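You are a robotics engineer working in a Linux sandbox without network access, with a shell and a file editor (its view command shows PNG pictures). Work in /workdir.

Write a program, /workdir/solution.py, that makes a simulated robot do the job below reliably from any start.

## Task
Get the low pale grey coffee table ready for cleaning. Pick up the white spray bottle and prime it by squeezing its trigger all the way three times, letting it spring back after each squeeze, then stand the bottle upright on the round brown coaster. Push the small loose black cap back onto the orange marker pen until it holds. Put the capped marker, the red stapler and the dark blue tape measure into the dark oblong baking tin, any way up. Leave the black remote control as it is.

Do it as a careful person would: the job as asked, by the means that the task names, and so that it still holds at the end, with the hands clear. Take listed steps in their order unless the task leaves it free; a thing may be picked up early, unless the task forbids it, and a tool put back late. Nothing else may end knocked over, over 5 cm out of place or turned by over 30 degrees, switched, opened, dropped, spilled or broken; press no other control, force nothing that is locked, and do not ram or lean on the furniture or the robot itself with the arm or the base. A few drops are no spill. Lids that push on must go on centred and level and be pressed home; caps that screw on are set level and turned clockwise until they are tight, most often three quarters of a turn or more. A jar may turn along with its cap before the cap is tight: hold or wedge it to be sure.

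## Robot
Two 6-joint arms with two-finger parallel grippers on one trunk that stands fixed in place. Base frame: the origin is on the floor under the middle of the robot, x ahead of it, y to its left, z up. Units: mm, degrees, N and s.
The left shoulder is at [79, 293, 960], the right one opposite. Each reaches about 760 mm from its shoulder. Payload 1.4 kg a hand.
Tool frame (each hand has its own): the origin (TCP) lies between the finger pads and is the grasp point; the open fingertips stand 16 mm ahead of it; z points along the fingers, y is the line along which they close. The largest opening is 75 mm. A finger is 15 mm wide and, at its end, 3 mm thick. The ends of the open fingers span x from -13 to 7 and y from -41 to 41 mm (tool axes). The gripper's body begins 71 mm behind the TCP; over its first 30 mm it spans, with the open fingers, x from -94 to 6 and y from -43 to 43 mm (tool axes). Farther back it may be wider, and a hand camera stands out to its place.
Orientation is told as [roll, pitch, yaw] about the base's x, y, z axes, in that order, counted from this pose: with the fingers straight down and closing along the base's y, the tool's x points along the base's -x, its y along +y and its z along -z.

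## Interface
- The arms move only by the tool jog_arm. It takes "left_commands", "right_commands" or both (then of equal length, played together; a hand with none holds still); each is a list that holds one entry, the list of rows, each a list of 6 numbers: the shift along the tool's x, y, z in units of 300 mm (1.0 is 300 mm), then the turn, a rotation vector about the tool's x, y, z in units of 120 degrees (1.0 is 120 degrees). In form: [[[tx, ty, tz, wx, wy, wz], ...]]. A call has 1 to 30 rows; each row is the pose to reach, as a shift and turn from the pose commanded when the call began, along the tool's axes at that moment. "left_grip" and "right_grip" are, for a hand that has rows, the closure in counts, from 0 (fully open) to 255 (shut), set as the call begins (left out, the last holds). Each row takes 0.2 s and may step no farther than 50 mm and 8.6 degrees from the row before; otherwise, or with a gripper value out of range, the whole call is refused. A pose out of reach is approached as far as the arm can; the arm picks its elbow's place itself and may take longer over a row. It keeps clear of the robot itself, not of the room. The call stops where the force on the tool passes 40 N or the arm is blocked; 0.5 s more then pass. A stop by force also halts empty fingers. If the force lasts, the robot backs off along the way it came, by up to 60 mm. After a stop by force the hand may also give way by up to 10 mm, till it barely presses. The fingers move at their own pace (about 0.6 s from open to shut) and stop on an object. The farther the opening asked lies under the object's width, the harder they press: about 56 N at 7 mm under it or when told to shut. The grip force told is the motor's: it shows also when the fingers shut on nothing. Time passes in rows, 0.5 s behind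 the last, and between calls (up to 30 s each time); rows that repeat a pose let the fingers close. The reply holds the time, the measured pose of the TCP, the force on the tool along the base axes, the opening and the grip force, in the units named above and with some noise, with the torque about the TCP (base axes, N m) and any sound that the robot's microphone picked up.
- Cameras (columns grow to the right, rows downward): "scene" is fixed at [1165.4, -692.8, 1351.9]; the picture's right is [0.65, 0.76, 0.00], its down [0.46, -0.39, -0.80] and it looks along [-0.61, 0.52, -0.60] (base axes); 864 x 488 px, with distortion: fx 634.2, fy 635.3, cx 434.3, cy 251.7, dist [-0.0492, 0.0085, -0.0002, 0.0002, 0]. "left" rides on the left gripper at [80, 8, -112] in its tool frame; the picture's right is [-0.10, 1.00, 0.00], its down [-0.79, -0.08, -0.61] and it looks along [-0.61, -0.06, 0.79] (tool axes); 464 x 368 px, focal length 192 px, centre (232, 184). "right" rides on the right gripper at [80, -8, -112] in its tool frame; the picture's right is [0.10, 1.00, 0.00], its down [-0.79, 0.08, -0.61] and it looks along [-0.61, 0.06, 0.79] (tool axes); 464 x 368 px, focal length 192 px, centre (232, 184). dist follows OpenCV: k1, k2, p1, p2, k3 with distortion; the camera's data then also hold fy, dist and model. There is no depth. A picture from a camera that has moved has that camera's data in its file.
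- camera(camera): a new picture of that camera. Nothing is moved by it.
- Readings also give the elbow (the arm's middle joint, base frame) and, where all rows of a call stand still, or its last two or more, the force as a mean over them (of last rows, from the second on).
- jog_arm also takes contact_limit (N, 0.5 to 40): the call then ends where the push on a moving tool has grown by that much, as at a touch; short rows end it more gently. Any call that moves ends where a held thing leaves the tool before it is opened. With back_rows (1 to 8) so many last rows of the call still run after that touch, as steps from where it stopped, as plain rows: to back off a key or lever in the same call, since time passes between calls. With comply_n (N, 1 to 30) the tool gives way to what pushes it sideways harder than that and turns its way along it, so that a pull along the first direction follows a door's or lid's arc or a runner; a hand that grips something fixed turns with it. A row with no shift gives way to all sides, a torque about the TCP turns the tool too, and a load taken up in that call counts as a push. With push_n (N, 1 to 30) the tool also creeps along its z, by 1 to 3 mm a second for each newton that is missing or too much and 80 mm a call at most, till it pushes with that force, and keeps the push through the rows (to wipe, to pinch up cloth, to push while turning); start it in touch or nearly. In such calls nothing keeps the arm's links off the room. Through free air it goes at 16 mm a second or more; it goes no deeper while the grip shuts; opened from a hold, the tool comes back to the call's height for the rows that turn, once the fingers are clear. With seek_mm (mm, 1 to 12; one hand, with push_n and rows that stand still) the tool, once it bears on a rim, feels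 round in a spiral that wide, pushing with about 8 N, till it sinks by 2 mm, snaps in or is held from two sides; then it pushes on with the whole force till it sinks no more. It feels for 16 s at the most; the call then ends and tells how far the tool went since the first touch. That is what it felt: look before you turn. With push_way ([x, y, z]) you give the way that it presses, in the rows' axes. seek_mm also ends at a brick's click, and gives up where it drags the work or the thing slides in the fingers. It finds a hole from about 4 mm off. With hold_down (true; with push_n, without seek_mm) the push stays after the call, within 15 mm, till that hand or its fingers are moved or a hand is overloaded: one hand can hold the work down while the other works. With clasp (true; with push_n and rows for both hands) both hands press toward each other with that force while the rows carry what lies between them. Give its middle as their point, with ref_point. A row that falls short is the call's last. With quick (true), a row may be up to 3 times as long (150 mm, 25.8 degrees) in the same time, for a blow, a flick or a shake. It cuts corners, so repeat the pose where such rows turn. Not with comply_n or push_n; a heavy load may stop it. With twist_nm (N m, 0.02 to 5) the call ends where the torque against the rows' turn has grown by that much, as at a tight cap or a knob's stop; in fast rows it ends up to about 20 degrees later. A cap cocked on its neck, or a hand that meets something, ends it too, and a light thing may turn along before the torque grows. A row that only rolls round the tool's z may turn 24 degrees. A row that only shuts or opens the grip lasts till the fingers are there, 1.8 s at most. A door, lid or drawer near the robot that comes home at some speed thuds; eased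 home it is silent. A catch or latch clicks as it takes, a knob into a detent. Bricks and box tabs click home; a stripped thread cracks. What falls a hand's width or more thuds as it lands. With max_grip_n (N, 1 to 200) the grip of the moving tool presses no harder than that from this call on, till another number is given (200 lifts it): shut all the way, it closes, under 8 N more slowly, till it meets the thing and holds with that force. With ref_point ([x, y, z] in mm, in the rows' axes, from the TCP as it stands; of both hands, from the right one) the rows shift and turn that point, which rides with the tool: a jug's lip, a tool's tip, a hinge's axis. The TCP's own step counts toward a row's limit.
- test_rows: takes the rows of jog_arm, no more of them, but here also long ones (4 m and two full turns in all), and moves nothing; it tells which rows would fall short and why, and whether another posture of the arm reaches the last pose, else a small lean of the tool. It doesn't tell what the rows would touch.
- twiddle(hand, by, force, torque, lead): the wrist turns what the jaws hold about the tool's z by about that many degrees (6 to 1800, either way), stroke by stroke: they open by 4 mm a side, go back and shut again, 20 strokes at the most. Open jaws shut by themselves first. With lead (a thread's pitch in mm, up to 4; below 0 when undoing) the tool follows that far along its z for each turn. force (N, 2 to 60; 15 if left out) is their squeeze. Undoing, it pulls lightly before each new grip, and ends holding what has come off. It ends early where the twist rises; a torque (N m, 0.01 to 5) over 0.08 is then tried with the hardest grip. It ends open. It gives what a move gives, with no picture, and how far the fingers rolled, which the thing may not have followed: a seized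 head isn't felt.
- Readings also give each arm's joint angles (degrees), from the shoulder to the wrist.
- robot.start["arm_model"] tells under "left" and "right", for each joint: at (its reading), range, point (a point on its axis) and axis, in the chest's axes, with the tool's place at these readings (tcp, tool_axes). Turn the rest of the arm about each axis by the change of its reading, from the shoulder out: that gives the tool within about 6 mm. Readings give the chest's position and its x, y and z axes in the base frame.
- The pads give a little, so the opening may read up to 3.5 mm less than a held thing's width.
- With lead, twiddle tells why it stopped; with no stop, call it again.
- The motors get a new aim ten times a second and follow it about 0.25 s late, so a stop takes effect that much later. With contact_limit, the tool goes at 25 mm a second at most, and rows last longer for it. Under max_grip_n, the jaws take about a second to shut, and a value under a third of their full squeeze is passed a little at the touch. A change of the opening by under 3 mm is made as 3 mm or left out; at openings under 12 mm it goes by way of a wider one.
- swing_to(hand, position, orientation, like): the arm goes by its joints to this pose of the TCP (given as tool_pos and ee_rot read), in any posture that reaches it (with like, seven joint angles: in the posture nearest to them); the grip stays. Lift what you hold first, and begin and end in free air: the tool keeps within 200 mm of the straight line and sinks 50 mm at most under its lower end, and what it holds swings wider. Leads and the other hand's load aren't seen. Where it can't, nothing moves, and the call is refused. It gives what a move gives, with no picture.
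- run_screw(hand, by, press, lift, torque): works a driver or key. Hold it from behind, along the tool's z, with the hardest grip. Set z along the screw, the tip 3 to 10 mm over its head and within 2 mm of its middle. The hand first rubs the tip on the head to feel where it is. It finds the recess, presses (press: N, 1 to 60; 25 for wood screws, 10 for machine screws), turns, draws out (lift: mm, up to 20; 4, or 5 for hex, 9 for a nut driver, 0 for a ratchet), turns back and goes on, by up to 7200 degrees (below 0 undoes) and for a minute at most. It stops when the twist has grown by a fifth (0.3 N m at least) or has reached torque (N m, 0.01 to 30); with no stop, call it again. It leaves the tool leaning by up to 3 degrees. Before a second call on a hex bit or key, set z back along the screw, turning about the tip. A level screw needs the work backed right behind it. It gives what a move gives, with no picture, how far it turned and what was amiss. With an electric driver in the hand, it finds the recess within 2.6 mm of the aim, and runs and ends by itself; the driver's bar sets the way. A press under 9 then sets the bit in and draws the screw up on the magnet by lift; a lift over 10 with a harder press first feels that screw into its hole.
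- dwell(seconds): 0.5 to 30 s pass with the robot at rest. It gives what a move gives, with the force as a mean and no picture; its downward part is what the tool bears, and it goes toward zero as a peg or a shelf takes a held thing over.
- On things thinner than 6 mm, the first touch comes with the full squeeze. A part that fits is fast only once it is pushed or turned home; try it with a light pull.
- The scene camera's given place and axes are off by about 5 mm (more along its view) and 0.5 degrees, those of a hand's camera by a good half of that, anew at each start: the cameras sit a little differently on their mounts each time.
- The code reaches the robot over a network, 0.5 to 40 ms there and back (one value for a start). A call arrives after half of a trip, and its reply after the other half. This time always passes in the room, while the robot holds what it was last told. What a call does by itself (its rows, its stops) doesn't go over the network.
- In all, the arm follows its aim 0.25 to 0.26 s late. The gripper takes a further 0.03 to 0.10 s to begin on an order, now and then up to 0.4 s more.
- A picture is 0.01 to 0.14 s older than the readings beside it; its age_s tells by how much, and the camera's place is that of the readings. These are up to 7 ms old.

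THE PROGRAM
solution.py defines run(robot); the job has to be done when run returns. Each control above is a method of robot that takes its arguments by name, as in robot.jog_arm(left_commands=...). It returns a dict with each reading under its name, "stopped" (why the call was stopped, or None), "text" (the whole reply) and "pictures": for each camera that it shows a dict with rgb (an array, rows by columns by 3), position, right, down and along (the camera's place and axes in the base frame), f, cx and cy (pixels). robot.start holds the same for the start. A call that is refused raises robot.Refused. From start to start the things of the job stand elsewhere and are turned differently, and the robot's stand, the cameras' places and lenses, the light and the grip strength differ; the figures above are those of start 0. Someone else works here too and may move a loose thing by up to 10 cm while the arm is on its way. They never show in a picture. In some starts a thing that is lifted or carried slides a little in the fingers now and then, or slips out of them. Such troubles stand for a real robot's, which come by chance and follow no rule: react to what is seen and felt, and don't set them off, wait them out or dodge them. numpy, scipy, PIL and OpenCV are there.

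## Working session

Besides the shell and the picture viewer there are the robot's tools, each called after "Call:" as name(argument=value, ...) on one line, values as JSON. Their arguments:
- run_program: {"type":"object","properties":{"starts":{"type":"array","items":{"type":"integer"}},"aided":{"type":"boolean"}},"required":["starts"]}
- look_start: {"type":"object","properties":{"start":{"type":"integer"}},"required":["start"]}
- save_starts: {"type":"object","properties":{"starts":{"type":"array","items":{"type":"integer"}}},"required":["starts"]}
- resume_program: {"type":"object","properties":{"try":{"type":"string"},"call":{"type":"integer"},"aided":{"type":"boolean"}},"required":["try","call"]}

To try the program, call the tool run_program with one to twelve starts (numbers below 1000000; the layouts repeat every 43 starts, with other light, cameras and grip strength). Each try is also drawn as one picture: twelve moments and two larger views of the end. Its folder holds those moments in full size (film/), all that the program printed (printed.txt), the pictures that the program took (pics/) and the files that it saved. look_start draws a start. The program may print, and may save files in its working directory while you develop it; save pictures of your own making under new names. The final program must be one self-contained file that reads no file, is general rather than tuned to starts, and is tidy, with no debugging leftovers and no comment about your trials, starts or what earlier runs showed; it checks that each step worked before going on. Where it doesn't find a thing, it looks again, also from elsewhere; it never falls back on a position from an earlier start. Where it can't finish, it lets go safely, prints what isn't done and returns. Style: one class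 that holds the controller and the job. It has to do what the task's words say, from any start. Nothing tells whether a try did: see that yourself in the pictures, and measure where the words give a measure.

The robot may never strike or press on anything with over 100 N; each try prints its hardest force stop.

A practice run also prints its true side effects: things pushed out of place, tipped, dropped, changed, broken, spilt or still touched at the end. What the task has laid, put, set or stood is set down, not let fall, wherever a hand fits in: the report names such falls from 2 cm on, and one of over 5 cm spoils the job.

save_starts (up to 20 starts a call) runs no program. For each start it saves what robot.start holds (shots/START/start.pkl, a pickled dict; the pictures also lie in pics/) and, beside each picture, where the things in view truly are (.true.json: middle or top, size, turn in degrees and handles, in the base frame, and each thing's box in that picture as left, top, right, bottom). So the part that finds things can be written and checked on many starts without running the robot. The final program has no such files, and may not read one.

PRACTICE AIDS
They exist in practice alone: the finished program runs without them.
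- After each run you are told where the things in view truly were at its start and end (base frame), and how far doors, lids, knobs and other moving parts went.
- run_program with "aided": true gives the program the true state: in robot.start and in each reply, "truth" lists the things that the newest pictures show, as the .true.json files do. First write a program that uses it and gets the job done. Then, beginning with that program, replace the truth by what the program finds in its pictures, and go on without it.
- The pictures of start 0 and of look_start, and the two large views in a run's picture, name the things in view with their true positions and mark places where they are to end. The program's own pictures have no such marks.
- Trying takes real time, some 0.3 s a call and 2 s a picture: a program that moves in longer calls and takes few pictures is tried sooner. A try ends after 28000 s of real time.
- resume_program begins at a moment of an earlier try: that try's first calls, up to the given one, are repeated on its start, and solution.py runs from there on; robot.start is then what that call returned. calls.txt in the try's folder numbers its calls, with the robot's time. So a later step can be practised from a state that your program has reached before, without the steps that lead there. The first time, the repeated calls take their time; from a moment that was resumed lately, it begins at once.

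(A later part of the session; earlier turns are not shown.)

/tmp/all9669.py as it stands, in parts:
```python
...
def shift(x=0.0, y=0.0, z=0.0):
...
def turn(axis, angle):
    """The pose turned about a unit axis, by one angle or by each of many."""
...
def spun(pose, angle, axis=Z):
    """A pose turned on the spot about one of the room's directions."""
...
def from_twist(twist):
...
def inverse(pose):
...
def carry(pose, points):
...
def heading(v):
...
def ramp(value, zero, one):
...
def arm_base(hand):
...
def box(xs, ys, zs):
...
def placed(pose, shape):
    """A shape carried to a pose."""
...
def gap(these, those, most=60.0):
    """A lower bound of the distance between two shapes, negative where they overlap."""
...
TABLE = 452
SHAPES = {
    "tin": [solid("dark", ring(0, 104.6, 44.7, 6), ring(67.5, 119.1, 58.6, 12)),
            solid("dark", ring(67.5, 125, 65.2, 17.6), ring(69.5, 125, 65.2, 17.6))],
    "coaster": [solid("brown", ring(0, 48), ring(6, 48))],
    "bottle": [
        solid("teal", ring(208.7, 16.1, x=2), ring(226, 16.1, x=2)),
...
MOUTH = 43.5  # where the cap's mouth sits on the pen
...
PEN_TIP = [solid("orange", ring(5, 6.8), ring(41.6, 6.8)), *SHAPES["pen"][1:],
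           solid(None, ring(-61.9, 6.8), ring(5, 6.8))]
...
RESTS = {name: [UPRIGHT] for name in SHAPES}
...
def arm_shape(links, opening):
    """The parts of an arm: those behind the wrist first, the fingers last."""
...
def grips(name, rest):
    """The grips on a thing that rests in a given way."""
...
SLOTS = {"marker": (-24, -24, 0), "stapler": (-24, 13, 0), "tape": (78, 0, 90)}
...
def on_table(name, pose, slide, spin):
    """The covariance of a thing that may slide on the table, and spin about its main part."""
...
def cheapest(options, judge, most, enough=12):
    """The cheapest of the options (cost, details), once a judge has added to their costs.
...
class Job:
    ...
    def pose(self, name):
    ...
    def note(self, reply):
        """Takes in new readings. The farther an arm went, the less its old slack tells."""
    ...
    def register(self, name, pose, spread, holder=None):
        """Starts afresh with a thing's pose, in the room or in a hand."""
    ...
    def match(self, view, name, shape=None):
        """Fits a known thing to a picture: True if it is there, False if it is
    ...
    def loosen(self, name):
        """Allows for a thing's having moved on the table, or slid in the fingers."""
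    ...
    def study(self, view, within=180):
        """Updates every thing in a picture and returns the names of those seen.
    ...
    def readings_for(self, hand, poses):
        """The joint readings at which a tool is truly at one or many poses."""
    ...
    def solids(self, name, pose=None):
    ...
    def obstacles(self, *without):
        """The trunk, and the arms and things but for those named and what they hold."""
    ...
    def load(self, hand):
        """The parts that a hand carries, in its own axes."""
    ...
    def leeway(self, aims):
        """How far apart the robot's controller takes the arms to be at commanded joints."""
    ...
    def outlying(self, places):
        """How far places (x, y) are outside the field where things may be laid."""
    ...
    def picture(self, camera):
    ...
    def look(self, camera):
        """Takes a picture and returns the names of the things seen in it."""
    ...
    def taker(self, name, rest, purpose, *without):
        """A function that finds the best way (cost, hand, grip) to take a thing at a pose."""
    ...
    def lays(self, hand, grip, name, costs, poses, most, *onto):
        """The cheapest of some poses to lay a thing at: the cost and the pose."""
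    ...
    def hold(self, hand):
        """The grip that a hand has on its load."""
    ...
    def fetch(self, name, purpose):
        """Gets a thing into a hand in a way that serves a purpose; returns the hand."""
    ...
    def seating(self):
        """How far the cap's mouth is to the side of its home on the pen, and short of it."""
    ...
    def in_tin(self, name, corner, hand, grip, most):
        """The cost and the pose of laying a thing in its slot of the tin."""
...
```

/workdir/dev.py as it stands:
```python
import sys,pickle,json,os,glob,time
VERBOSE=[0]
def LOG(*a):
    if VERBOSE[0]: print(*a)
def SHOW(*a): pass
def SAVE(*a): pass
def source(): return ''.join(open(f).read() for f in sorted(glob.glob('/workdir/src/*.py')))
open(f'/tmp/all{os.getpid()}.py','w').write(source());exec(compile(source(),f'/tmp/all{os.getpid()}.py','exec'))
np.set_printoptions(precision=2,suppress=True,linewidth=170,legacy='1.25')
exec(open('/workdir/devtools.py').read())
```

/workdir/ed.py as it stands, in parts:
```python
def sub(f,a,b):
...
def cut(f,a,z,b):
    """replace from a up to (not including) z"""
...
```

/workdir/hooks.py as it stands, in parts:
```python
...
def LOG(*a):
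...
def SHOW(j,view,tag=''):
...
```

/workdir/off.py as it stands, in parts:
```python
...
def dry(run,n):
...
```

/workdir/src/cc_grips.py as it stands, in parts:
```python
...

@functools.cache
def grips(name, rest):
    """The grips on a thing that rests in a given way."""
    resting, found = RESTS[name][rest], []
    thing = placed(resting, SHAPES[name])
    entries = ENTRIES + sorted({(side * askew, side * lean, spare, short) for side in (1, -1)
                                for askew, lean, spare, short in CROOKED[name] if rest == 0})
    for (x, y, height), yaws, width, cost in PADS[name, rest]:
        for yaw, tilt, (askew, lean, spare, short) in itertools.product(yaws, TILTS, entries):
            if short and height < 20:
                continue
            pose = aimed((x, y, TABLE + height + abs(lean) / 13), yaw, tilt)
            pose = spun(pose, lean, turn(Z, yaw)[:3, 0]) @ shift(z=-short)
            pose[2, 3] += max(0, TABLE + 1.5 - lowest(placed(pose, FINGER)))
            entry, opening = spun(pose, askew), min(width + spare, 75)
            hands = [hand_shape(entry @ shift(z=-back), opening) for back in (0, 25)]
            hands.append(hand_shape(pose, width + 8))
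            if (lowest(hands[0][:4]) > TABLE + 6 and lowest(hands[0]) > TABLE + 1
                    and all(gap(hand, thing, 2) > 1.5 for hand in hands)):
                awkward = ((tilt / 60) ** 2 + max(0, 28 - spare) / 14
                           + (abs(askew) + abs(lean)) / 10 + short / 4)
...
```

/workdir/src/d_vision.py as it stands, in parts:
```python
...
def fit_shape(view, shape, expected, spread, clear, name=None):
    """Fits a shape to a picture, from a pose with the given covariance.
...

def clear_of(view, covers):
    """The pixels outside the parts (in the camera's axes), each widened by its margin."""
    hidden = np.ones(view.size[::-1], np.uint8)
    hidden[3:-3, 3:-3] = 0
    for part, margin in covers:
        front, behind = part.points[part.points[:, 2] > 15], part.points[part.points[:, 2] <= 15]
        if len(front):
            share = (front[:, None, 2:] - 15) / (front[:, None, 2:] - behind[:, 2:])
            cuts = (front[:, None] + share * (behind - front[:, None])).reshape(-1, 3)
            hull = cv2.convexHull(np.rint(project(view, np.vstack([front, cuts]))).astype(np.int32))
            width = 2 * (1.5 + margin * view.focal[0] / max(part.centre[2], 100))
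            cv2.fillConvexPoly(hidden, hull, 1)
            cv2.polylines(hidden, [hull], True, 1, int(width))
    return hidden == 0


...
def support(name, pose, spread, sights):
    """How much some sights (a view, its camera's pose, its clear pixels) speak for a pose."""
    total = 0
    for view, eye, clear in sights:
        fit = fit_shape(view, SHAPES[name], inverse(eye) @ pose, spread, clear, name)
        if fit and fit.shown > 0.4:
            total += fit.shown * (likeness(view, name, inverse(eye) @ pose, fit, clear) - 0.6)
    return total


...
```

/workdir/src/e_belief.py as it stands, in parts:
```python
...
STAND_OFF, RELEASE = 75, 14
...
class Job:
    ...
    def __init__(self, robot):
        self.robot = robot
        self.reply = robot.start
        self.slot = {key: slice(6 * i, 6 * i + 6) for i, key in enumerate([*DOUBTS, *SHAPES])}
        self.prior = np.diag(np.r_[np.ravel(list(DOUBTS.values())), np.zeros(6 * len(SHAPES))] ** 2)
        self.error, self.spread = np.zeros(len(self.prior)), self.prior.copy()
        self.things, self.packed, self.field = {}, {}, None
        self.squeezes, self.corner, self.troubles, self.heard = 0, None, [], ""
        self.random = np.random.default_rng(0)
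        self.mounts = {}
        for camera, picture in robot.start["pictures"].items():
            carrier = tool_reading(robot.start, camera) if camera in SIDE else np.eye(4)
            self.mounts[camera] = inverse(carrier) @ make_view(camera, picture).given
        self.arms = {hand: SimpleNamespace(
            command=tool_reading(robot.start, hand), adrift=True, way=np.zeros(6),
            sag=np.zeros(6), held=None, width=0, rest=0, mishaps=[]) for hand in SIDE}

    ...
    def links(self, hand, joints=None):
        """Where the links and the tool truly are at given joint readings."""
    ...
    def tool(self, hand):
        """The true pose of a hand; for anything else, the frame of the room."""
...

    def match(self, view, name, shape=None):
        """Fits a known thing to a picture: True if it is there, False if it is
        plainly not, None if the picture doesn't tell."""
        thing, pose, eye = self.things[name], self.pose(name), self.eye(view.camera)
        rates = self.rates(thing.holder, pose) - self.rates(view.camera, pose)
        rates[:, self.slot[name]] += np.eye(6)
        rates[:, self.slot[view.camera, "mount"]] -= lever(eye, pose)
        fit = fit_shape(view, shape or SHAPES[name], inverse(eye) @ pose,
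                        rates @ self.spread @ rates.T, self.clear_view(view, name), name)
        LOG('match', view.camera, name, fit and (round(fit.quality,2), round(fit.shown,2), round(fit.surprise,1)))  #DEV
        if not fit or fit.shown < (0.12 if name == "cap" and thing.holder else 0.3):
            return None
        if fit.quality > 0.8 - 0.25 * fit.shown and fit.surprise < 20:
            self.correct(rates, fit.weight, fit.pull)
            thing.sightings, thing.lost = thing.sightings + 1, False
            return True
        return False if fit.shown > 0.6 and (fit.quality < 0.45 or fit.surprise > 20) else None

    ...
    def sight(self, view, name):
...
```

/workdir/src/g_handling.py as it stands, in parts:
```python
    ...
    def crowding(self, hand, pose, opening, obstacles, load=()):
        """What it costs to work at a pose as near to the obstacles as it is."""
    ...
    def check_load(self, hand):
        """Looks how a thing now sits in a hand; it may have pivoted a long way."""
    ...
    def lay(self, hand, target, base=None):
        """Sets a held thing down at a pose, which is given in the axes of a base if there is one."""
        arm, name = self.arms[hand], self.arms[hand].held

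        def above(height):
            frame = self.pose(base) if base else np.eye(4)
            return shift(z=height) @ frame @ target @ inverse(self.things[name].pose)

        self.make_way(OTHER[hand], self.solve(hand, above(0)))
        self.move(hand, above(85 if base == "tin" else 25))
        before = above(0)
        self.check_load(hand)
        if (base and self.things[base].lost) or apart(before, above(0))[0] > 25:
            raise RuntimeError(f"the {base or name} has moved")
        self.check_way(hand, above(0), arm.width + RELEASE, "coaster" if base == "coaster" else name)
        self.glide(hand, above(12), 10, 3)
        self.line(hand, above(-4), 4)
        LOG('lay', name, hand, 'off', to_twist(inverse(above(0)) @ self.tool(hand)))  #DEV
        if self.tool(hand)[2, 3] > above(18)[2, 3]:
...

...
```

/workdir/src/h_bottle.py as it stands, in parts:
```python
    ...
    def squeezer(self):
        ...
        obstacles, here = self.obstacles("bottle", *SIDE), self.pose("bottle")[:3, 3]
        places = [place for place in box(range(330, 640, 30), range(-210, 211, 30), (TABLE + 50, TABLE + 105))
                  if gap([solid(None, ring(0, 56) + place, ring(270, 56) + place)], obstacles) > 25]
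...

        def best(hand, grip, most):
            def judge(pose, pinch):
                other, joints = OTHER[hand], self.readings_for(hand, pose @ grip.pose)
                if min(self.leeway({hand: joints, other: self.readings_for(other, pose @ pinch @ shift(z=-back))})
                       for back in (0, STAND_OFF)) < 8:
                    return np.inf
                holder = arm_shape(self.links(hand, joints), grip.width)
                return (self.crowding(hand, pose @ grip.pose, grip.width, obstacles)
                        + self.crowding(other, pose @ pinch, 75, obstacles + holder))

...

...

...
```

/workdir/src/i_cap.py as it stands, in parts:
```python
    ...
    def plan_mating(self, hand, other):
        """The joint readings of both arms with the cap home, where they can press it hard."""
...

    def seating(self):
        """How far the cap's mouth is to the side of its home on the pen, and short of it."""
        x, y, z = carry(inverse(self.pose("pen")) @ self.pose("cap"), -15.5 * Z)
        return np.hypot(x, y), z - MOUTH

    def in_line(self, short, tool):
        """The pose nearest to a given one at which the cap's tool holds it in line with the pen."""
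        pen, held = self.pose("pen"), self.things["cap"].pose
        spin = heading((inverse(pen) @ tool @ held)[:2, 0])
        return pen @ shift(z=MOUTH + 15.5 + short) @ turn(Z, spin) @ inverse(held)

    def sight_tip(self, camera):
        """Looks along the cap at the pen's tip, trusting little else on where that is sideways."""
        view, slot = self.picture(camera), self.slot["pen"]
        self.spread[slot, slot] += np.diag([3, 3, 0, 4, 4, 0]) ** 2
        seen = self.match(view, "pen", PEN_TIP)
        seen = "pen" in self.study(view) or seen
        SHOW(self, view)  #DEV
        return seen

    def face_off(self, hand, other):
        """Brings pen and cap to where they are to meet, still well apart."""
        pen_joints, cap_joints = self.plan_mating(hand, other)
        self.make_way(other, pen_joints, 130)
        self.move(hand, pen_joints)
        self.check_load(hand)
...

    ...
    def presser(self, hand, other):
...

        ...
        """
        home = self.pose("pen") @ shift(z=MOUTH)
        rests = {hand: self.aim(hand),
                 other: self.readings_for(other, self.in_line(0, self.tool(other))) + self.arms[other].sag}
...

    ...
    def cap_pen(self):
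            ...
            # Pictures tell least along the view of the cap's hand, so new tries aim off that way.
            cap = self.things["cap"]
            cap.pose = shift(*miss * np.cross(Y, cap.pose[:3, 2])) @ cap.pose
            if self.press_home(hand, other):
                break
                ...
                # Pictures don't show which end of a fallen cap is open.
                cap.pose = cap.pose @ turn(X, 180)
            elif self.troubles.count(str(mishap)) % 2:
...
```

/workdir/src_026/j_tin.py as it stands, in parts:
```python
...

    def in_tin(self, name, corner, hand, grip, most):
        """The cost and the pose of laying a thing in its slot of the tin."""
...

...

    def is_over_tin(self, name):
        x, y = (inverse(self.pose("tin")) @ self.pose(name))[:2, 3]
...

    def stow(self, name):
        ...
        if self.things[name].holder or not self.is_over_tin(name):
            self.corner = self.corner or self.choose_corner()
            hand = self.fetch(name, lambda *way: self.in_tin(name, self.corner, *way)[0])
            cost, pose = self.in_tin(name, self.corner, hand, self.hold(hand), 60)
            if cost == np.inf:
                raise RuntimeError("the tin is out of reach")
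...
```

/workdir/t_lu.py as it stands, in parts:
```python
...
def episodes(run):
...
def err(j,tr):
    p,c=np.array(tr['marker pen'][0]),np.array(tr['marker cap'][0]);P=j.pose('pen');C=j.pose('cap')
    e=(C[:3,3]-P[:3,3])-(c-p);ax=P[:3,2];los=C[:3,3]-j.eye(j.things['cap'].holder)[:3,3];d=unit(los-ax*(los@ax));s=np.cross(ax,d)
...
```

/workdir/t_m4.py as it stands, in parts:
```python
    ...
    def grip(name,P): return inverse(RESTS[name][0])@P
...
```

```bash
cd /workdir && cat > t_lu2.py <<'E'
from t_lu import *
import multiprocessing
def tip(j,v,var):
    slot=j.slot['pen'];keep=None
    if var in 'CDE': j.study(v)
    if var!='A': keep=j.things['pen'].pose.copy()
    if var!='D':
        j.spread[slot,slot]+=np.diag([3,3,0,4,4,0] if var!='E' else [0,0,0,2.5,2.5,0])**2
        j.match(v,'pen',PEN_TIP)
        if var in 'AB': j.study(v)
    return keep
def one(a):
    run,i,var=a;ep=episodes(run)[i];j=None;keep=None;E=[];Q=[]
    for pics,seen in ep:
        if j is not None:
            j.note(load(run,pics[0][0])[0].reply)
            if keep is not None: j.things['pen'].pose=keep
            j.loosen('pen');j.loosen('cap')
        for k,(n,cam,tr) in enumerate(pics):
            j2,v=load(run,n);j=j or j2;out.clear();j.picture=lambda c:v;j.heard=''
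            if k==2: keep=tip(j,v,var)
            else: j.look(cam)
            if k==1: Q.append([o[3] and o[3][0] for o in out if o[0]=='match' and o[2]=='pen'][-1:])
        E.append(err(j,tr)[:3] if tr and 'marker cap' in tr and 'marker pen' in tr else np.r_[j.seating(),np.nan])
    return np.array(E),Q
if __name__=='__main__':
  jobs=[(run,i) for run in sys.argv[2:] for i in range(len(episodes(run)))][:];T={}
  with multiprocessing.Pool(2) as p:
    for run,i in jobs:
        if i>1: continue
        for var,(E,Q) in zip(sys.argv[1],p.map(one,[(run,i,v) for v in sys.argv[1]])):
            print(run,i,var,'depth',E[:,0].round(1),'side',E[:,1].round(1),'ax',E[-1,2].round(1),'Q',[q and q[0] for q in Q][-3:],flush=True)
            if not np.isnan(E[-1,2]): T.setdefault(var,[]).append(E[-1])
  for v,e in T.items(): print(v,np.sqrt(np.mean(np.square(e),0)),np.abs(e).max(0))
E
OMP_NUM_THREADS=1 timeout 570 python t_lu2.py ABCDE 027_start20 024_start1 024_start4 024_start5 024_start6 026_start3 026_start4 2>&1 | cut -c1-190
```

```text
027_start20 0 A depth [4.9 1.4 1.7 4.3 2.5 1.9 4.6] side [58.1 37.1 27.4 27.8 24.9 24.1 25.4] ax nan Q [0.08, 0.07, 0.11]
027_start20 0 B depth [4.9 1.2 1.4 1.6 0.1 2.9 6.9] side [58.1 37.  25.9 23.4 20.1 19.1 19.3] ax nan Q [0.95, 0.95, 0.95]
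027_start20 0 C depth [4.5 0.5 1.2 2.  0.2 2.8 7.1] side [57.8 36.8 25.4 23.  19.6 18.7 18.7] ax nan Q [0.97, 0.93, 0.94]
027_start20 0 D depth [4.1 1.2 0.6 2.3 0.7 3.5 5.8] side [57.6 36.4 25.1 22.5 19.1 18.  18.1] ax nan Q [0.95, 0.94, 0.94]
027_start20 0 E depth [4.3 1.  0.1 2.3 0.1 2.9 6.3] side [57.8 36.8 25.5 23.  19.5 18.4 18.6] ax nan Q [0.95, 0.96, 0.94]
027_start20 1 A depth [13.4  3.4  2.5  0.8] side [31.2 38.8 27.5 25. ] ax nan Q [0.05, 0.0, 0.06]
027_start20 1 B depth [13.4  5.6  2.6  1.9] side [31.2 35.5 24.3 22. ] ax nan Q [0.05, 0.0, 0.13]
027_start20 1 C depth [13.4  3.9  2.2  0.5] side [29.1 35.8 23.8 21.5] ax nan Q [0.12, 0.07, 0.05]
027_start20 1 D depth [13.7  4.9  2.7  1.2] side [28.8 35.1 22.5 20.8] ax nan Q [0.09, 0.07, 0.05]
027_start20 1 E depth [13.7  3.5  2.2  0.7] side [29.1 35.9 23.3 21.4] ax nan Q [0.1, 0.05, 0.15]
024_start1 0 A depth [-0.9  0.   0.2  0.4] side [-1.8 -1.4 -0.4 -0.9] ax -0.3 Q [0.9, 0.86, 0.81]
024_start1 0 B depth [-0.9 -0.2  0.1  0.1] side [-1.8 -1.4 -0.4 -0.9] ax -0.1 Q [0.94, 0.99, 0.96]
024_start1 0 C depth [-0.2  0.9  0.7 -0.3] side [-1.9 -1.5 -0.4 -1. ] ax 1.2 Q [0.99, 0.99, 0.97]
024_start1 0 D depth [-2.4 -2.1 -1.6 -1.7] side [-1.9 -1.5 -0.5 -1. ] ax -1.5 Q [0.98, 0.99, 0.96]
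024_start1 0 E depth [-0.1  0.7  1.2  0.9] side [-1.8 -1.5 -0.4 -1. ] ax -0.4 Q [0.94, 0.95, 0.96]
024_start4 0 A depth [-0.6  0.5  0.6] side [-0.3  0.5 -0. ] ax -1.2 Q [0.88, 0.84, 0.83]
024_start4 0 B depth [-0.6  0.5 -0.2] side [-0.3  0.6 -0.1] ax 0.3 Q [0.88, 0.84, 0.87]
024_start4 0 C depth [-0.9  0.3 -0.3] side [-0.1  0.7 -0.2] ax 1.1 Q [0.88, 0.88, 0.86]
024_start4 0 D depth [-0.8 -0.7 -1.5] side [-0.2  0.1 -0.1] ax 1.6 Q [0.88, 0.89, 0.86]
024_start4 0 E depth [-0.7  0.1 -0.8] side [-0.1  0.5 -0.2] ax 1.0 Q [0.88, 0.88, 0.86]
024_start5 0 A depth [1.8 1.4 1.1 0.4] side [0.9 0.8 0.5 0.7] ax -2.6 Q [0.97, 0.97, 0.94]
024_start5 0 B depth [1.8 1.2 1.2 0.4] side [0.9 0.8 0.5 0.8] ax -2.8 Q [0.95, 0.95, 0.92]
024_start5 0 C depth [ 0.8  2.4  0.1 -0. ] side [1.  1.1 0.7 0.9] ax -2.0 Q [0.95, 0.98, 0.94]
024_start5 0 D depth [0.8 0.7 0.3 0.2] side [1.  1.  0.7 0.7] ax -2.0 Q [0.95, 0.95, 0.95]
024_start5 0 E depth [1.5 1.5 0.1 0.1] side [1.1 0.8 0.7 0.9] ax -2.0 Q [0.95, 0.95, 0.97]
024_start6 0 A depth [-0.7 -0.7 -0.1 -0.9 -0.   0.1  0.2] side [1.  1.3 1.  0.8 1.1 1.7 0.8] ax 0.5 Q [1.0, 1.0, 0.89]
024_start6 0 B depth [-0.7 -0.6 -0.5 -0.9 -0.2  0.  -0. ] side [1.  1.3 1.  0.8 1.1 1.8 0.8] ax 0.9 Q [1.0, 1.0, 0.95]
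024_start6 0 C depth [-1.2 -0.9 -0.5 -1.1 -0.1 -0.  -0.4] side [1.1 1.3 1.  0.8 1.2 1.8 1. ] ax 0.8 Q [1.0, 1.0, 1.0]
024_start6 0 D depth [-0.9 -0.8 -0.4 -0.6 -0.4  0.  -0.3] side [1.  1.2 1.  0.8 1.1 1.7 0.9] ax 0.7 Q [1.0, 1.0, 1.0]
024_start6 0 E depth [-0.9 -0.7 -0.5 -1.1 -0.2 -0.  -0.4] side [1.  1.2 1.  0.8 1.1 1.7 1. ] ax 0.7 Q [1.0, 1.0, 1.0]
026_start3 0 A depth [ 0.2 -0.2 -1.5 -1.9 -1.3] side [-0.4 -0.5 -0.5 -0.8 -0.4] ax -0.1 Q [1.0, 1.0, 1.0]
026_start3 0 B depth [ 0.2 -0.2 -1.1 -1.5 -1.1] side [-0.4 -0.5 -0.5 -0.8 -0.4] ax -0.4 Q [1.0, 1.0, 1.0]
026_start3 0 C depth [ 0.6  0.8 -0.7 -0.8 -0.8] side [-0.4 -0.6 -0.5 -0.9 -0.4] ax 0.2 Q [1.0, 1.0, 1.0]
026_start3 0 D depth [-0.5 -1.2 -1.9 -1.9 -2. ] side [-0.5 -0.7 -0.7 -0.9 -0.5] ax 0.0 Q [1.0, 1.0, 1.0]
026_start3 0 E depth [ 0.8  0.6 -0.8 -1.1 -1.1] side [-0.4 -0.6 -0.6 -0.9 -0.4] ax 0.2 Q [1.0, 1.0, 1.0]
026_start3 1 A depth [ 4.5  0.6 -0.4 -0.   0. ] side [-0.1 -0.5 -0.  -0.5 -0.2] ax 1.1 Q [1.0, 0.96, 1.0]
026_start3 1 B depth [ 4.5  0.  -0.8  0.3 -0.4] side [-0.1 -0.5 -0.  -0.4 -0.2] ax 0.3 Q [1.0, 1.0, 1.0]
026_start3 1 C depth [ 5.3  1.1  0.2  0.3 -0.2] side [-0.2 -0.5 -0.1 -0.7 -0.2] ax 0.7 Q [1.0, 1.0, 1.0]
026_start3 1 D depth [ 3.3 -1.1 -2.  -1.3 -1.1] side [-0.1 -0.8 -0.3 -0.6 -0.2] ax 0.6 Q [1.0, 1.0, 1.0]
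026_start3 1 E depth [ 5.5  0.8 -0.6 -0.3 -0.2] side [-0.2 -0.7 -0.3 -0.6 -0.2] ax 0.6 Q [1.0, 1.0, 1.0]
026_start4 0 A depth [3.1 2.5 2.1 1.5] side [ 0.3  0.3 -0.1  0. ] ax 3.5 Q [0.92, 0.84, 0.74]
026_start4 0 B depth [3.1 2.4 2.1 2.3] side [ 0.3  0.2 -0.2  0. ] ax 2.3 Q [1.0, 0.99, 0.99]
026_start4 0 C depth [2.8 2.3 2.1 1.3] side [ 0.2 -0.1 -0.4 -0.4] ax 4.0 Q [1.0, 0.97, 1.0]
026_start4 0 D depth [3.  2.4 2.3 3.2] side [ 0.1 -0.1 -0.5 -0.3] ax 4.0 Q [1.0, 0.97, 1.0]
026_start4 0 E depth [3.2 2.2 2.4 1.8] side [-0.1 -0.2 -0.5 -0.4] ax 3.3 Q [1.0, 0.97, 0.97]
A [0.81 0.57 1.78] [1.47 0.87 3.5 ]
B [0.98 0.59 1.43] [2.25 0.94 2.81]
C [0.63 0.69 1.82] [1.34 1.04 3.97]
D [1.72 0.64 1.92] [3.18 1.04 4.02]
E [0.93 0.66 1.55] [1.77 0.97 3.27]
```

```bash
cd /workdir && cp -r src src_027 && cat ed.py && cat > e1.py <<'E'
from ed import *
f='src/i_cap.py'
sub(f,'''    def seating(self):
        """How far the cap's mouth is to the side of its home on the pen, and short of it."""
        x, y, z = carry(inverse(self.pose("pen")) @ self.pose("cap"), -15.5 * Z)
        return np.hypot(x, y), z - MOUTH
''','''    def home(self):
        """Where the cap's mouth is to go, as the cap's hand last saw the pen."""
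        return self.pose("pen") @ self.tip @ shift(z=MOUTH)

    def seating(self):
        """How far the cap's mouth is to the side of its home on the pen, and short of it."""
        x, y, z = carry(inverse(self.home()) @ self.pose("cap"), -15.5 * Z)
        return np.hypot(x, y), z
''')
sub(f,'''        pen, held = self.pose("pen"), self.things["cap"].pose
        spin = heading((inverse(pen) @ tool @ held)[:2, 0])
        return pen @ shift(z=MOUTH + 15.5 + short) @ turn(Z, spin) @ inverse(held)
''','''        home, held = self.home(), self.things["cap"].pose
        spin = heading((inverse(home) @ tool @ held)[:2, 0])
        return home @ shift(z=15.5 + short) @ turn(Z, spin) @ inverse(held)
''')
cut(f,'    def sight_tip(self, camera):','    def face_off(','''    def sight_tip(self, camera):
        """Looks along the cap at the pen's tip, trusting little else on where that is sideways."""
        view = self.picture(camera)
        seen = "pen" in self.study(view)
        _, eye, clear = self.sight(view, "pen")
        fit = fit_shape(view, PEN_TIP, inverse(eye) @ self.pose("pen"),
                        np.diag([3, 3, 0, 4, 4, 1.5]) ** 2, clear, "pen")
        LOG('tip', fit and (round(fit.quality,2), round(fit.shown,2), round(fit.surprise,1), fit.twist.round(1)))  #DEV
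        self.tip = from_twist(fit.twist) if is_sound(fit) else np.eye(4)
        SHOW(self, view)  #DEV
        return seen or is_sound(fit)

''')
sub(f,'''        pen_joints, cap_joints = self.plan_mating(hand, other)
        self.make_way''','''        pen_joints, cap_joints = self.plan_mating(hand, other)
        self.tip = np.eye(4)
        self.make_way''')
sub(f,'''        home = self.pose("pen") @ shift(z=MOUTH)
        rests''','''        home = self.home()
        rests''')
sub(f,'''            cap = self.things["cap"]
            cap.pose = shift(*miss * np.cross(Y, cap.pose[:3, 2])) @ cap.pose
''','''            self.tip = self.tip @ shift(*miss * np.cross(Z, (inverse(self.home()) @ self.tool(other))[:3, 1]))
''')
sub(f,'''                cap.pose = cap.pose @ turn(X, 180)''','''                self.things["cap"].pose = self.things["cap"].pose @ turn(X, 180)''')
f='src/d_vision.py'
sub(f,'''def clear_of(view, covers):''','''def is_sound(fit, least_shown=0.3):
    """Whether a fit can be trusted; the less of a thing shows, the better it has to be."""
    return bool(fit and fit.shown >= least_shown and fit.quality > 0.8 - 0.25 * fit.shown
                and fit.surprise < 20)


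def clear_of(view, covers):''')
f='src/e_belief.py'
sub(f,'def match(self, view, name, shape=None):','def match(self, view, name):')
sub(f,'fit_shape(view, shape or SHAPES[name], inverse','fit_shape(view, SHAPES[name], inverse')
sub(f,'''        if not fit or fit.shown < (0.12 if name == "cap" and thing.holder else 0.3):
            return None
        if fit.quality > 0.8 - 0.25 * fit.shown and fit.surprise < 20:
''','''        if is_sound(fit, 0.12 if name == "cap" and thing.holder else 0.3):
''')
sub(f,'return False if fit.shown > 0.6 and','return False if fit and fit.shown > 0.6 and')
sub(f,'''        self.squeezes, self.corner, self.troubles, self.heard = 0, None, [], ""
''','''        self.squeezes, self.tip, self.troubles, self.heard = 0, np.eye(4), [], ""
''')
f='src/g_handling.py'
sub(f,'''        self.check_load(hand)
        if (base and self''','''        self.check_load(hand)
        if base and self.things[base].lost:
            self.look("scene")
        if (base and self''')
f='src/h_bottle.py'
sub(f,'''(TABLE + 50, TABLE + 105))''','''(TABLE + 30, TABLE + 60, TABLE + 105))''')
sub(f,'''                if min(self.leeway({hand: joints, other: self.readings_for(other, pose @ pinch @ shift(z=-back))})
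                       for back in (0, STAND_OFF)) < 8:
                    return np.inf
                holder = arm_shape(self.links(hand, joints), grip.width)
                return (self.crowding(hand, pose @ grip.pose, grip.width, obstacles)
''','''                leeway = min(self.leeway({hand: joints, other: self.readings_for(other, near)})
                             for near in (pose @ pinch, pose @ pinch @ shift(z=-STAND_OFF)))
                if leeway < 8:
                    return np.inf
                holder = arm_shape(self.links(hand, joints), grip.width)
                return (2 * ramp(leeway, 28, 8) + self.crowding(hand, pose @ grip.pose, grip.width, obstacles)
''')
E
python e1.py && python - <<'E'
import re
s=open('/workdir/t_lu2.py').read()
s=s.replace("def tip(j,v,var):\n","def tip(j,v,var):\n    j.sight_tip(v.camera);return None\n").replace("j.heard=''","j.heard='';j.tip=getattr(j,'tip',np.eye(4))")
open('/workdir/t_lu3.py','w').write(s)
s=open('/workdir/t_lu.py').read().replace("P=j.pose('pen');","P=j.pose('pen')@getattr(j,'tip',np.eye(4));")
open('/workdir/t_lu.py','w').write(s)
E
OMP_NUM_THREADS=1 timeout 570 python t_lu3.py F 027_start20 024_start1 024_start4 024_start5 024_start6 026_start3 026_start4 2>&1 | cut -c1-190
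```

```text
def sub(f,a,b):
    f='/workdir/src/'+f.removesuffix('.py')+'.py';s=open(f).read();assert s.count(a)==1,(f,s.count(a),a);open(f,'w').write(s.replace(a,b))
def cut(f,a,z,b):
    """replace from a up to (not including) z"""
    f='/workdir/src/'+f.removesuffix('.py')+'.py';s=open(f).read();assert s.count(a)==1,(f,s.count(a),a);i=s.index(a);k=len(s) if z is None else s.index(z,i+1);open(f,'w').write(s[:i]+b+s[k:])
python3.13: can't open file '/workdir/t_lu3.py': [Errno 2] No such file or directoryTraceback (most recent call last):
  File "/workdir/e1.py", line 3, in <module>
    sub(f,'''    def seating(self):
    ~~~^^^^^^^^^^^^^^^^^^^^^^^^^^^^
            """How far the cap's mouth is to the side of its home on the pen, and short of it."""
            ^^^^^^^^^^^^^^^^^^^^^^^^^^^^^^^^^^^^^^^^^^^^^^^^^^^^^^^^^^^^^^^^^^^^^^^^^^^^^^^^^^^^^
    ...<9 lines>...
            return np.hypot(x, y), z
            ^^^^^^^^^^^^^^^^^^^^^^^^
    ''')
    ^^^^
  File "/workdir/ed.py", line 2, in sub
    f='/workdir/src/'+f.removesuffix('.py')+'.py';s=open(f).read();assert s.count(a)==1,(f,s.count(a),a);open(f,'w').write(s.replace(a,b))
                                                    ~~~~^^^
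FileNotFoundError: [Errno 2] No such file or directory: '/workdir/src/src/i_cap.py'
```

```bash
cd /workdir && sed -i "s#f='src/#f='#" e1.py && python e1.py && python - <<'E'
import re
s=open('/workdir/t_lu2.py').read()
s=s.replace("def tip(j,v,var):\n","def tip(j,v,var):\n    j.sight_tip(v.camera);return None\n").replace("j.heard=''","j.heard='';j.tip=getattr(j,'tip',np.eye(4))")
open('/workdir/t_lu3.py','w').write(s)
s=open('/workdir/t_lu.py').read().replace("P=j.pose('pen');","P=j.pose('pen')@getattr(j,'tip',np.eye(4));")
open('/workdir/t_lu.py','w').write(s)
E
OMP_NUM_THREADS=1 timeout 570 python t_lu3.py F 027_start20 024_start1 024_start4 024_start5 024_start6 026_start3 026_start4 2>&1 | cut -c1-190
```

```text
027_start20 0 F depth [4.3 0.4 1.1 2.  0.4 3.  7.1] side [58.  36.8 25.5 23.  19.4 18.4 18.8] ax nan Q [0.95, 0.94, 0.94]
027_start20 1 F depth [13.3  4.2  2.8  1.1] side [29.2 35.3 22.8 21.1] ax nan Q [0.09, 0.07, 0.05]
024_start1 0 F depth [-0.4  0.9  1.4  1. ] side [-2.  -1.5 -0.4 -1.2] ax -0.9 Q [0.98, 0.99, 0.96]
024_start4 0 F depth [-0.9  0.1 -0.6] side [-0.1  0.7 -0.2] ax 1.3 Q [0.88, 0.89, 0.86]
024_start5 0 F depth [0.8 2.3 0.3 0.2] side [1.  1.2 0.7 0.7] ax -2.0 Q [0.95, 0.95, 0.95]
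024_start6 0 F depth [-1.1 -1.1 -0.5 -1.1 -0.3  0.  -0.3] side [1.1 1.3 1.  0.8 1.2 1.8 1. ] ax 0.6 Q [1.0, 1.0, 1.0]
026_start3 0 F depth [ 0.6  0.6 -1.2 -1.2 -1. ] side [-0.4 -0.7 -0.6 -1.  -0.5] ax 0.5 Q [1.0, 1.0, 1.0]
026_start3 1 F depth [ 5.3  0.8 -0.   0.6 -0.3] side [-0.2 -0.5 -0.2 -0.7 -0.3] ax 0.7 Q [1.0, 1.0, 1.0]
026_start4 0 F depth [2.9 2.4 2.  1.7] side [ 0.2 -0.  -0.3 -0.4] ax 3.7 Q [1.0, 0.97, 1.0]
F [0.87 0.71 1.76] [1.67 1.2  3.72]
```

```bash
cd /workdir && cat > e2.py <<'E'
from ed import *
cut('cc_grips','@functools.cache\ndef berths',None,'''@functools.cache
def berths(name, corner):
    """The costs and poses of a thing in the tin's axes: in its slot, for one
    mirror image of the slots, or with none, anywhere on or just over the floor."""
    x, y, yaw = SLOTS[name]
    if corner:
        places = [(abs(nudge) / 20, x * corner[0], (y + nudge) * corner[1], 2) for nudge in (0, 7, -7)]
        turns = (yaw, yaw + 180), (0, 10, -10, 20, -20), (0, 7, -7)
    else:
        places = [(z / 8, x, y, z) for x, y, z in box(range(-80, 81, 20), (-22, 0, 22), (2, 17))]
        turns = (0, 90, 180, 270), (0, 20, -20), (0,)
    found = []
    for rest, yaw, lean, dip in itertools.product(RESTS[name], *turns):
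        pose = turn(Z, yaw) @ turn(X, lean) @ turn(Y, dip) @ rest
        points = np.vstack([part.points for part in placed(pose, SHAPES[name])])
        low, high = points.min(axis=0), points.max(axis=0)
        pose = shift(*-(low + high)[:2] / 2, -low[2]) @ pose
        found += [(cost + abs(lean) / 15 + abs(dip) / 7, shift(*place) @ pose) for cost, *place in places]
    return tuple(map(np.array, zip(*found)))
''')
cut('j_tin','    def in_tin(','    def is_over_tin','''    def packer(self, name, corner):
        """A function that finds the cost and the pose of laying a thing in the tin."""
        (costs, poses), obstacles = berths(name, corner), self.obstacles(name, *SIDE)
        poses = self.pose("tin") @ poses
        free = np.array([gap(self.solids(name, pose), obstacles, 1) > 0 for pose in poses])
        return lambda hand, grip, most: self.lays(hand, grip, name, costs[free], poses[free], most)

    def packing_cost(self, name, corner):
        """What it costs to get a thing into its slot, if need be with a change of grip."""
        def purpose(*way):
            return packer(*way)[0]

        packer = self.packer(name, corner)
        ways = [(grip.cost + purpose(hand, grip, 0), hand, grip)
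                for hand in SIDE for grip in grips(name, 0) if grip.opening == grip.width + 28]
        easiest = cheapest(ways, lambda *way: purpose(*way, 20) - purpose(*way, 0), 24, 3)[0]
        if name not in self.things or easiest == np.inf:
            return easiest
        holder = self.things[name].holder
        direct = (purpose(holder, self.hold(holder), 20) if holder
                  else self.taker(name, 0, purpose)(self.pose(name), 0)[0])
        return np.clip(direct, easiest, easiest + 3)

    def choose_corner(self, name):
        """The mirror image of the slots that the hands serve best; None if a thing can't go there."""
        names = [other for other in SLOTS if other not in self.packed]
        corners = list(itertools.product((1, -1), repeat=2))
        costs = np.array([[self.packing_cost(other, corner) for other in names] for corner in corners])
        LOG('corners', np.round(costs,1).tolist())  #DEV
        best = np.minimum(costs, 30).sum(axis=1).argmin()
        return corners[best] if costs[best, names.index(name)] < np.inf else None

''')
sub('j_tin','''            self.corner = self.corner or self.choose_corner()
            hand = self.fetch(name, lambda *way: self.in_tin(name, self.corner, *way)[0])
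            cost, pose = self.in_tin(name, self.corner, hand, self.hold(hand), 60)
''','''            corner = self.choose_corner(name)
            packer = self.packer(name, corner)
            hand = self.fetch(name, lambda *way: packer(*way)[0])
            cost, pose = self.packer(name, corner)(hand, self.hold(hand), 60)
''')
E
python e2.py && cat > t_m3.py <<'E'
from off import *
VERBOSE[0]=1
for run in ('027_start3','027_start7','027_start20'):
  for st,name in (('putmarker','marker'),('putstapler','stapler'),('puttape','tape')):
    j=dry(run,st);t=time.time();print(run,name,j.choose_corner(name),round(time.time()-t,1))
    t=time.time();print('   anywhere',j.packing_cost(name,None),round(time.time()-t,1))
E
OMP_NUM_THREADS=1 timeout 500 python t_m3.py
```

```text
corners [[4.1, 5.8, 5.7], [inf, 5.9, 5.7], [4.4, 6.6, 5.5], [inf, 6.1, 5.5]]
027_start3 marker (1, 1) 4.3
   anywhere 4.509178273470091 0.3
corners [[3.4, 5.8, 2.7], [inf, 5.9, 2.7], [3.7, 6.7, 2.5], [inf, 6.1, 2.5]]
027_start3 stapler (1, 1) 2.8
   anywhere 7.835813827351568 0.5
corners [[inf, 4.2], [inf, 4.2], [inf, inf], [inf, inf]]
027_start3 tape (1, 1) 2.3
   anywhere 4.613174138019465 0.6
corners [[4.6, 4.8, 2.1], [3.8, 4.8, 2.1], [4.7, 4.8, 1.6], [4.7, 4.9, 1.6]]
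027_start7 marker (1, -1) 1.8
   anywhere 3.2671695292896676 0.2
corners [[2.4, 2.1], [inf, 2.1], [2.4, inf], [8.8, inf]]
027_start7 stapler (1, 1) 1.4
   anywhere 4.051173725086272 0.7
corners [[3.2], [3.2], [inf], [inf]]
027_start7 tape (1, 1) 0.7
   anywhere 3.9049819738569242 0.6
corners [[4.6, 1.8, 1.6], [4.6, 1.8, 1.6], [4.7, 1.8, 1.6], [4.7, 1.8, 1.6]]
027_start20 marker (1, -1) 1.8
   anywhere 3.266433990934269 0.2
corners [[inf, 1.6], [2.0, 1.6], [6.2, inf], [1.9, inf]]
027_start20 stapler (1, -1) 1.3
   anywhere 4.366379915725164 0.6
corners [[2.8], [2.8], [inf], [inf]]
027_start20 tape (1, 1) 0.7
   anywhere 2.5710903376562357 0.7
```

```bash
cd /workdir && cat > t_job2.py <<'E'
import t_job
from t_job import *
def pre(j,r):
    names=[n for n in j.things];big=r.choice([n for n in names if n not in('remote',)])
    far=max(j.pose(n)[0,3] for n in names)
    for n in names:
        p0=j.pose(n)
        for _ in range(50):
            d=r.normal(0,15,2)+(turn(Z,r.uniform(0,360))[:2,0]*r.uniform(40,100) if n==big else 0)
            p=shift(*d)@spun(p0,r.normal(0,25))
            if gap(j.solids(n,p),j.obstacles(n,*SIDE))>15 and 200<p[0,3]<far+10:
                j.register(n,p,on_table(n,p,1,1));break
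t_job.PRE=pre
if __name__=='__main__':
    os.chdir('/tmp');seed=int(sys.argv[1]);ns=list(map(int,sys.argv[2:])) or range(30)
    with multiprocessing.Pool(2) as p:
        for s in p.imap(one,[(n,seed) for n in ns]): print(seed,s,flush=True)
E
(for s in 21 22 23 24; do OMP_NUM_THREADS=1 timeout 1200 python t_job2.py $s; done > dry2.txt 2>&1 &) ; sleep 560; cut -c1-330 dry2.txt
```

```text
21  0  24s botL penR capL staR tapL   
21  1  25s botR penR capL staR tapL   
21  2  12s botL penL capR staL tapL   
21  3  22s botL capL capL penL capR marL staL staL tapR   
21  4  15s botL penR penL capR staR tapL   
21  5  12s botL penR capL staR tapL   
21  6  14s botL penR capL marL staR staL tapL   
21  7  10s botL penR capL staR tapL   
21  8  36s botL staR tapL Not done: cap the pen; put the marker in the tin ['no way to get hold of the cap@cap_pen>fetch_pen_and_cap>ready>clear_beside', 'the pen has no cap on@<lambda>>stow'] 
21  9  15s botL penR capL marL staR staL tapL   
21 10  15s botR penR capL marL staR tapL   
21 11  13s botR penR penL capR staR tapL   
21 12  16s botL penR penR penL capR marL staR tapL   
21 13  14s botL penL penR capL marR staL staR tapR   
21 14  15s botL penR penL capR marL staR tapR   
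21 15  14s botL penR capL marL staR staL tapL   
21 16  13s botL penR capL staR tapL   
21 17  12s botR penR penL capR staR tapL   
21 18  14s botR penR capL marL staR staL tapL   
21 19  15s botR penR capL staR tapL   
21 20  18s botR penR penL capR marR staR tapR   
21 21  11s botL penR capL staR tapL   
21 22  19s botL penR capL marL staR tapL   
21 23  14s botR penR capL staR tapL   
21 24  16s botR penR penL capR staR tapL   
21 25  12s botR penR penR penL capR staR tapL   
21 26  16s botR penR penL capR marR staR tapR   
21 27  13s botL penR capL staR tapL   
21 28  18s botR penR penL capR marR staR tapR   
21 29  15s botL penR capL marL staL tapL   
22  0  17s botL penR capL staR tapL   
22  1  25s botL penR capL marL staR tapL   
22  2  14s botL penR capL marL staL tapL   
22  3  22s botR capL penL capR marR staL staL tapR   
22  4  19s botL penR capL marL staR staL tapL   
22  5  17s botL penR penL capR staR tapL   
22  6  17s botL penR capL marL staR staL tapL   
22  7  18s botL penR capL marL staR tapL   
22  8  11s botL penR capL staR tapL   
22  9  14s botL penL capR staR staL tapL   
22 10  17s botR penR capL marL staR tapL   
22 11  16s botR penR penL capR staR tapL   
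22 12  15s botL penR penR penL capR staR staR tapL   
22 13  10s botR penL staL tapR Not done: cap the pen; put the marker in the tin ['no way to get hold of the cap@cap_pen>fetch_pen_and_cap>ready>clear_beside', 'the pen has no cap on@<lambda>>stow'] 
22 14  20s botL penR penR penR penR penR penR penL capR staR tapR  ['no good way to hold the pen@cap_pen>fetch_pen_and_cap>ready'] 
22 15  11s botL penR capL staR tapL   
22 16  13s botL penL capR staR tapL   
22 17  12s botR penR penL capR staR tapL   
22 18  14s botL penR capL marL staR staL tapL   
22 19  16s botR penR capL staR tapL   
22 20  18s botR penR penL capR marR staR tapR   
22 21  14s botL penR capL staR tapL   
22 22  14s botL penR penL capR staR tapL   
22 23  18s botL penR capL marL staR tapL   
22 24  21s botR penR penR penR penL capR staR tapL   
22 25  15s botR penR capL staR tapL   
22 26  36s botR penR penL capR marR staR tapR   
22 27  13s botL penL capR staR tapL   
22 28  21s botR penR penL capR marR staR tapR   
22 29  25s botL botL penL capR staR staL tapL   
23  0  29s botL penR capL staR tapL   
23  1  24s botL penR capL staR tapL   
23  2  16s botL penR capL marL staL tapL   
23  3  19s botL penL penR capL staL staR tapR   
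```

```bash
cd /workdir && tail -n +65 dry2.txt | grep -E "\[" | cut -c1-330; wc -l dry2.txt; pgrep -f t_job2 | wc -l
```

```text
23 17  16s botR staR tapL Not done: cap the pen; put the marker in the tin ['no way to get hold of the pen@cap_pen>fetch_pen_and_cap>ready>clear_beside', 'the pen has no cap on@<lambda>>stow'] 
23 26  18s botR penR penR penR penR penR penL capR staR tapR  ['no good way to hold the pen@cap_pen>fetch_pen_and_cap>ready'] 
24 17  40s botL botR penR penR penR penR penR penR penR penR penR penR penR penR penR penR penR penR penR penR penR penR penR penR penR penR penR penR penR penR penR penR penR penR penR penR penR penR penR penR penR penR penR penR penR penR penR penR penR penR penR penR staR tapL Not done: cap the pen; put the marker in the tin 
120 dry2.txt
0
```

```bash
cd /workdir && cat > t_dbg.py <<'E'
import t_job2,t_job
from t_job2 import *
import matplotlib
E
cat > t_dbg.py <<'E'
import t_job2,t_job
from t_job2 import *
def plot(j,tag,extra=()):
    im=np.full((560,760,3),255,np.uint8);P=lambda p:np.rint(np.c_[380-p[:,1]*.7,560-p[:,0]*.7]).astype(np.int32)
    g=box(range(100,800,10),range(-520,521,10),(0,));g=g[j.outlying(g[:,:2])<10]
    for p in P(g): cv2.circle(im,tuple(map(int,p)),1,(200,255,200),-1)
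    for n in j.things:
        for part in j.solids(n): cv2.polylines(im,[cv2.convexHull(P(part.points))],True,(0,0,0),1)
        cv2.putText(im,n,tuple(map(int,P(j.pose(n)[None,:3,3])[0])),0,.4,(0,0,255))
    for h in SIDE: cv2.circle(im,tuple(map(int,P(arm_base(h)[None])[0])),5,(255,0,0),-1)
    cv2.putText(im,tag,(5,15),0,.5,(0,0,0));return im
if __name__=='__main__':
    ims=[]
    for a in sys.argv[1:]:
        seed,n=map(int,a.split('/'));J=[]
        def pre2(j,r):
            pre(j,r);J.append(j);cp=j.cap_pen
            def stop(): pickle.dump({k:v for k,v in vars(j).items() if not callable(v) and k!='robot'},open(f'/tmp/s{seed}_{n}.pkl','wb'));ims.append(plot(j,a));raise Halt
            j.cap_pen=stop
        t_job.PRE=pre2
        try: one((n,seed))
        except Halt: pass
        j=J[0];print(a,{k:(*j.pose(k)[:2,3].round(),round(heading(j.pose(k)[:2,2]+j.pose(k)[:2,0]))) for k in('pen','cap','tin','bottle')})
    while len(ims)%3: ims.append(ims[0]*0)
    cv2.imwrite('/workdir/v/o.jpg',cv2.resize(np.vstack([np.hstack(ims[i:i+3]) for i in range(0,len(ims),3)]),None,fx=.75,fy=.75,interpolation=cv2.INTER_AREA))
E
OMP_NUM_THREADS=1 timeout 500 python t_dbg.py 21/8 22/13 23/17 24/17 22/14 23/26
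```

```text
21/8 {'pen': (386.0, -88.0, -36), 'cap': (257.0, -40.0, 6), 'tin': (350.0, 72.0, -140), 'bottle': (645.0, -45.0, -32)}
22/13 {'pen': (494.0, 41.0, -133), 'cap': (608.0, 27.0, -17), 'tin': (530.0, -101.0, -5), 'bottle': (298.0, 111.0, 151)}
23/17 {'pen': (533.0, -78.0, 6), 'cap': (410.0, -117.0, -43), 'tin': (464.0, -1.0, -169), 'bottle': (721.0, -157.0, 157)}
24/17 {'pen': (533.0, -142.0, 61), 'cap': (440.0, -96.0, -29), 'tin': (425.0, 14.0, 172), 'bottle': (736.0, -161.0, 180)}
22/14 {'pen': (453.0, -249.0, 68), 'cap': (326.0, -162.0, -22), 'tin': (406.0, -81.0, -14), 'bottle': (620.0, -209.0, -41)}
23/26 {'pen': (357.0, -390.0, 53), 'cap': (314.0, -301.0, 10), 'tin': (412.0, -132.0, -23), 'bottle': (638.0, -310.0, -47)}
```

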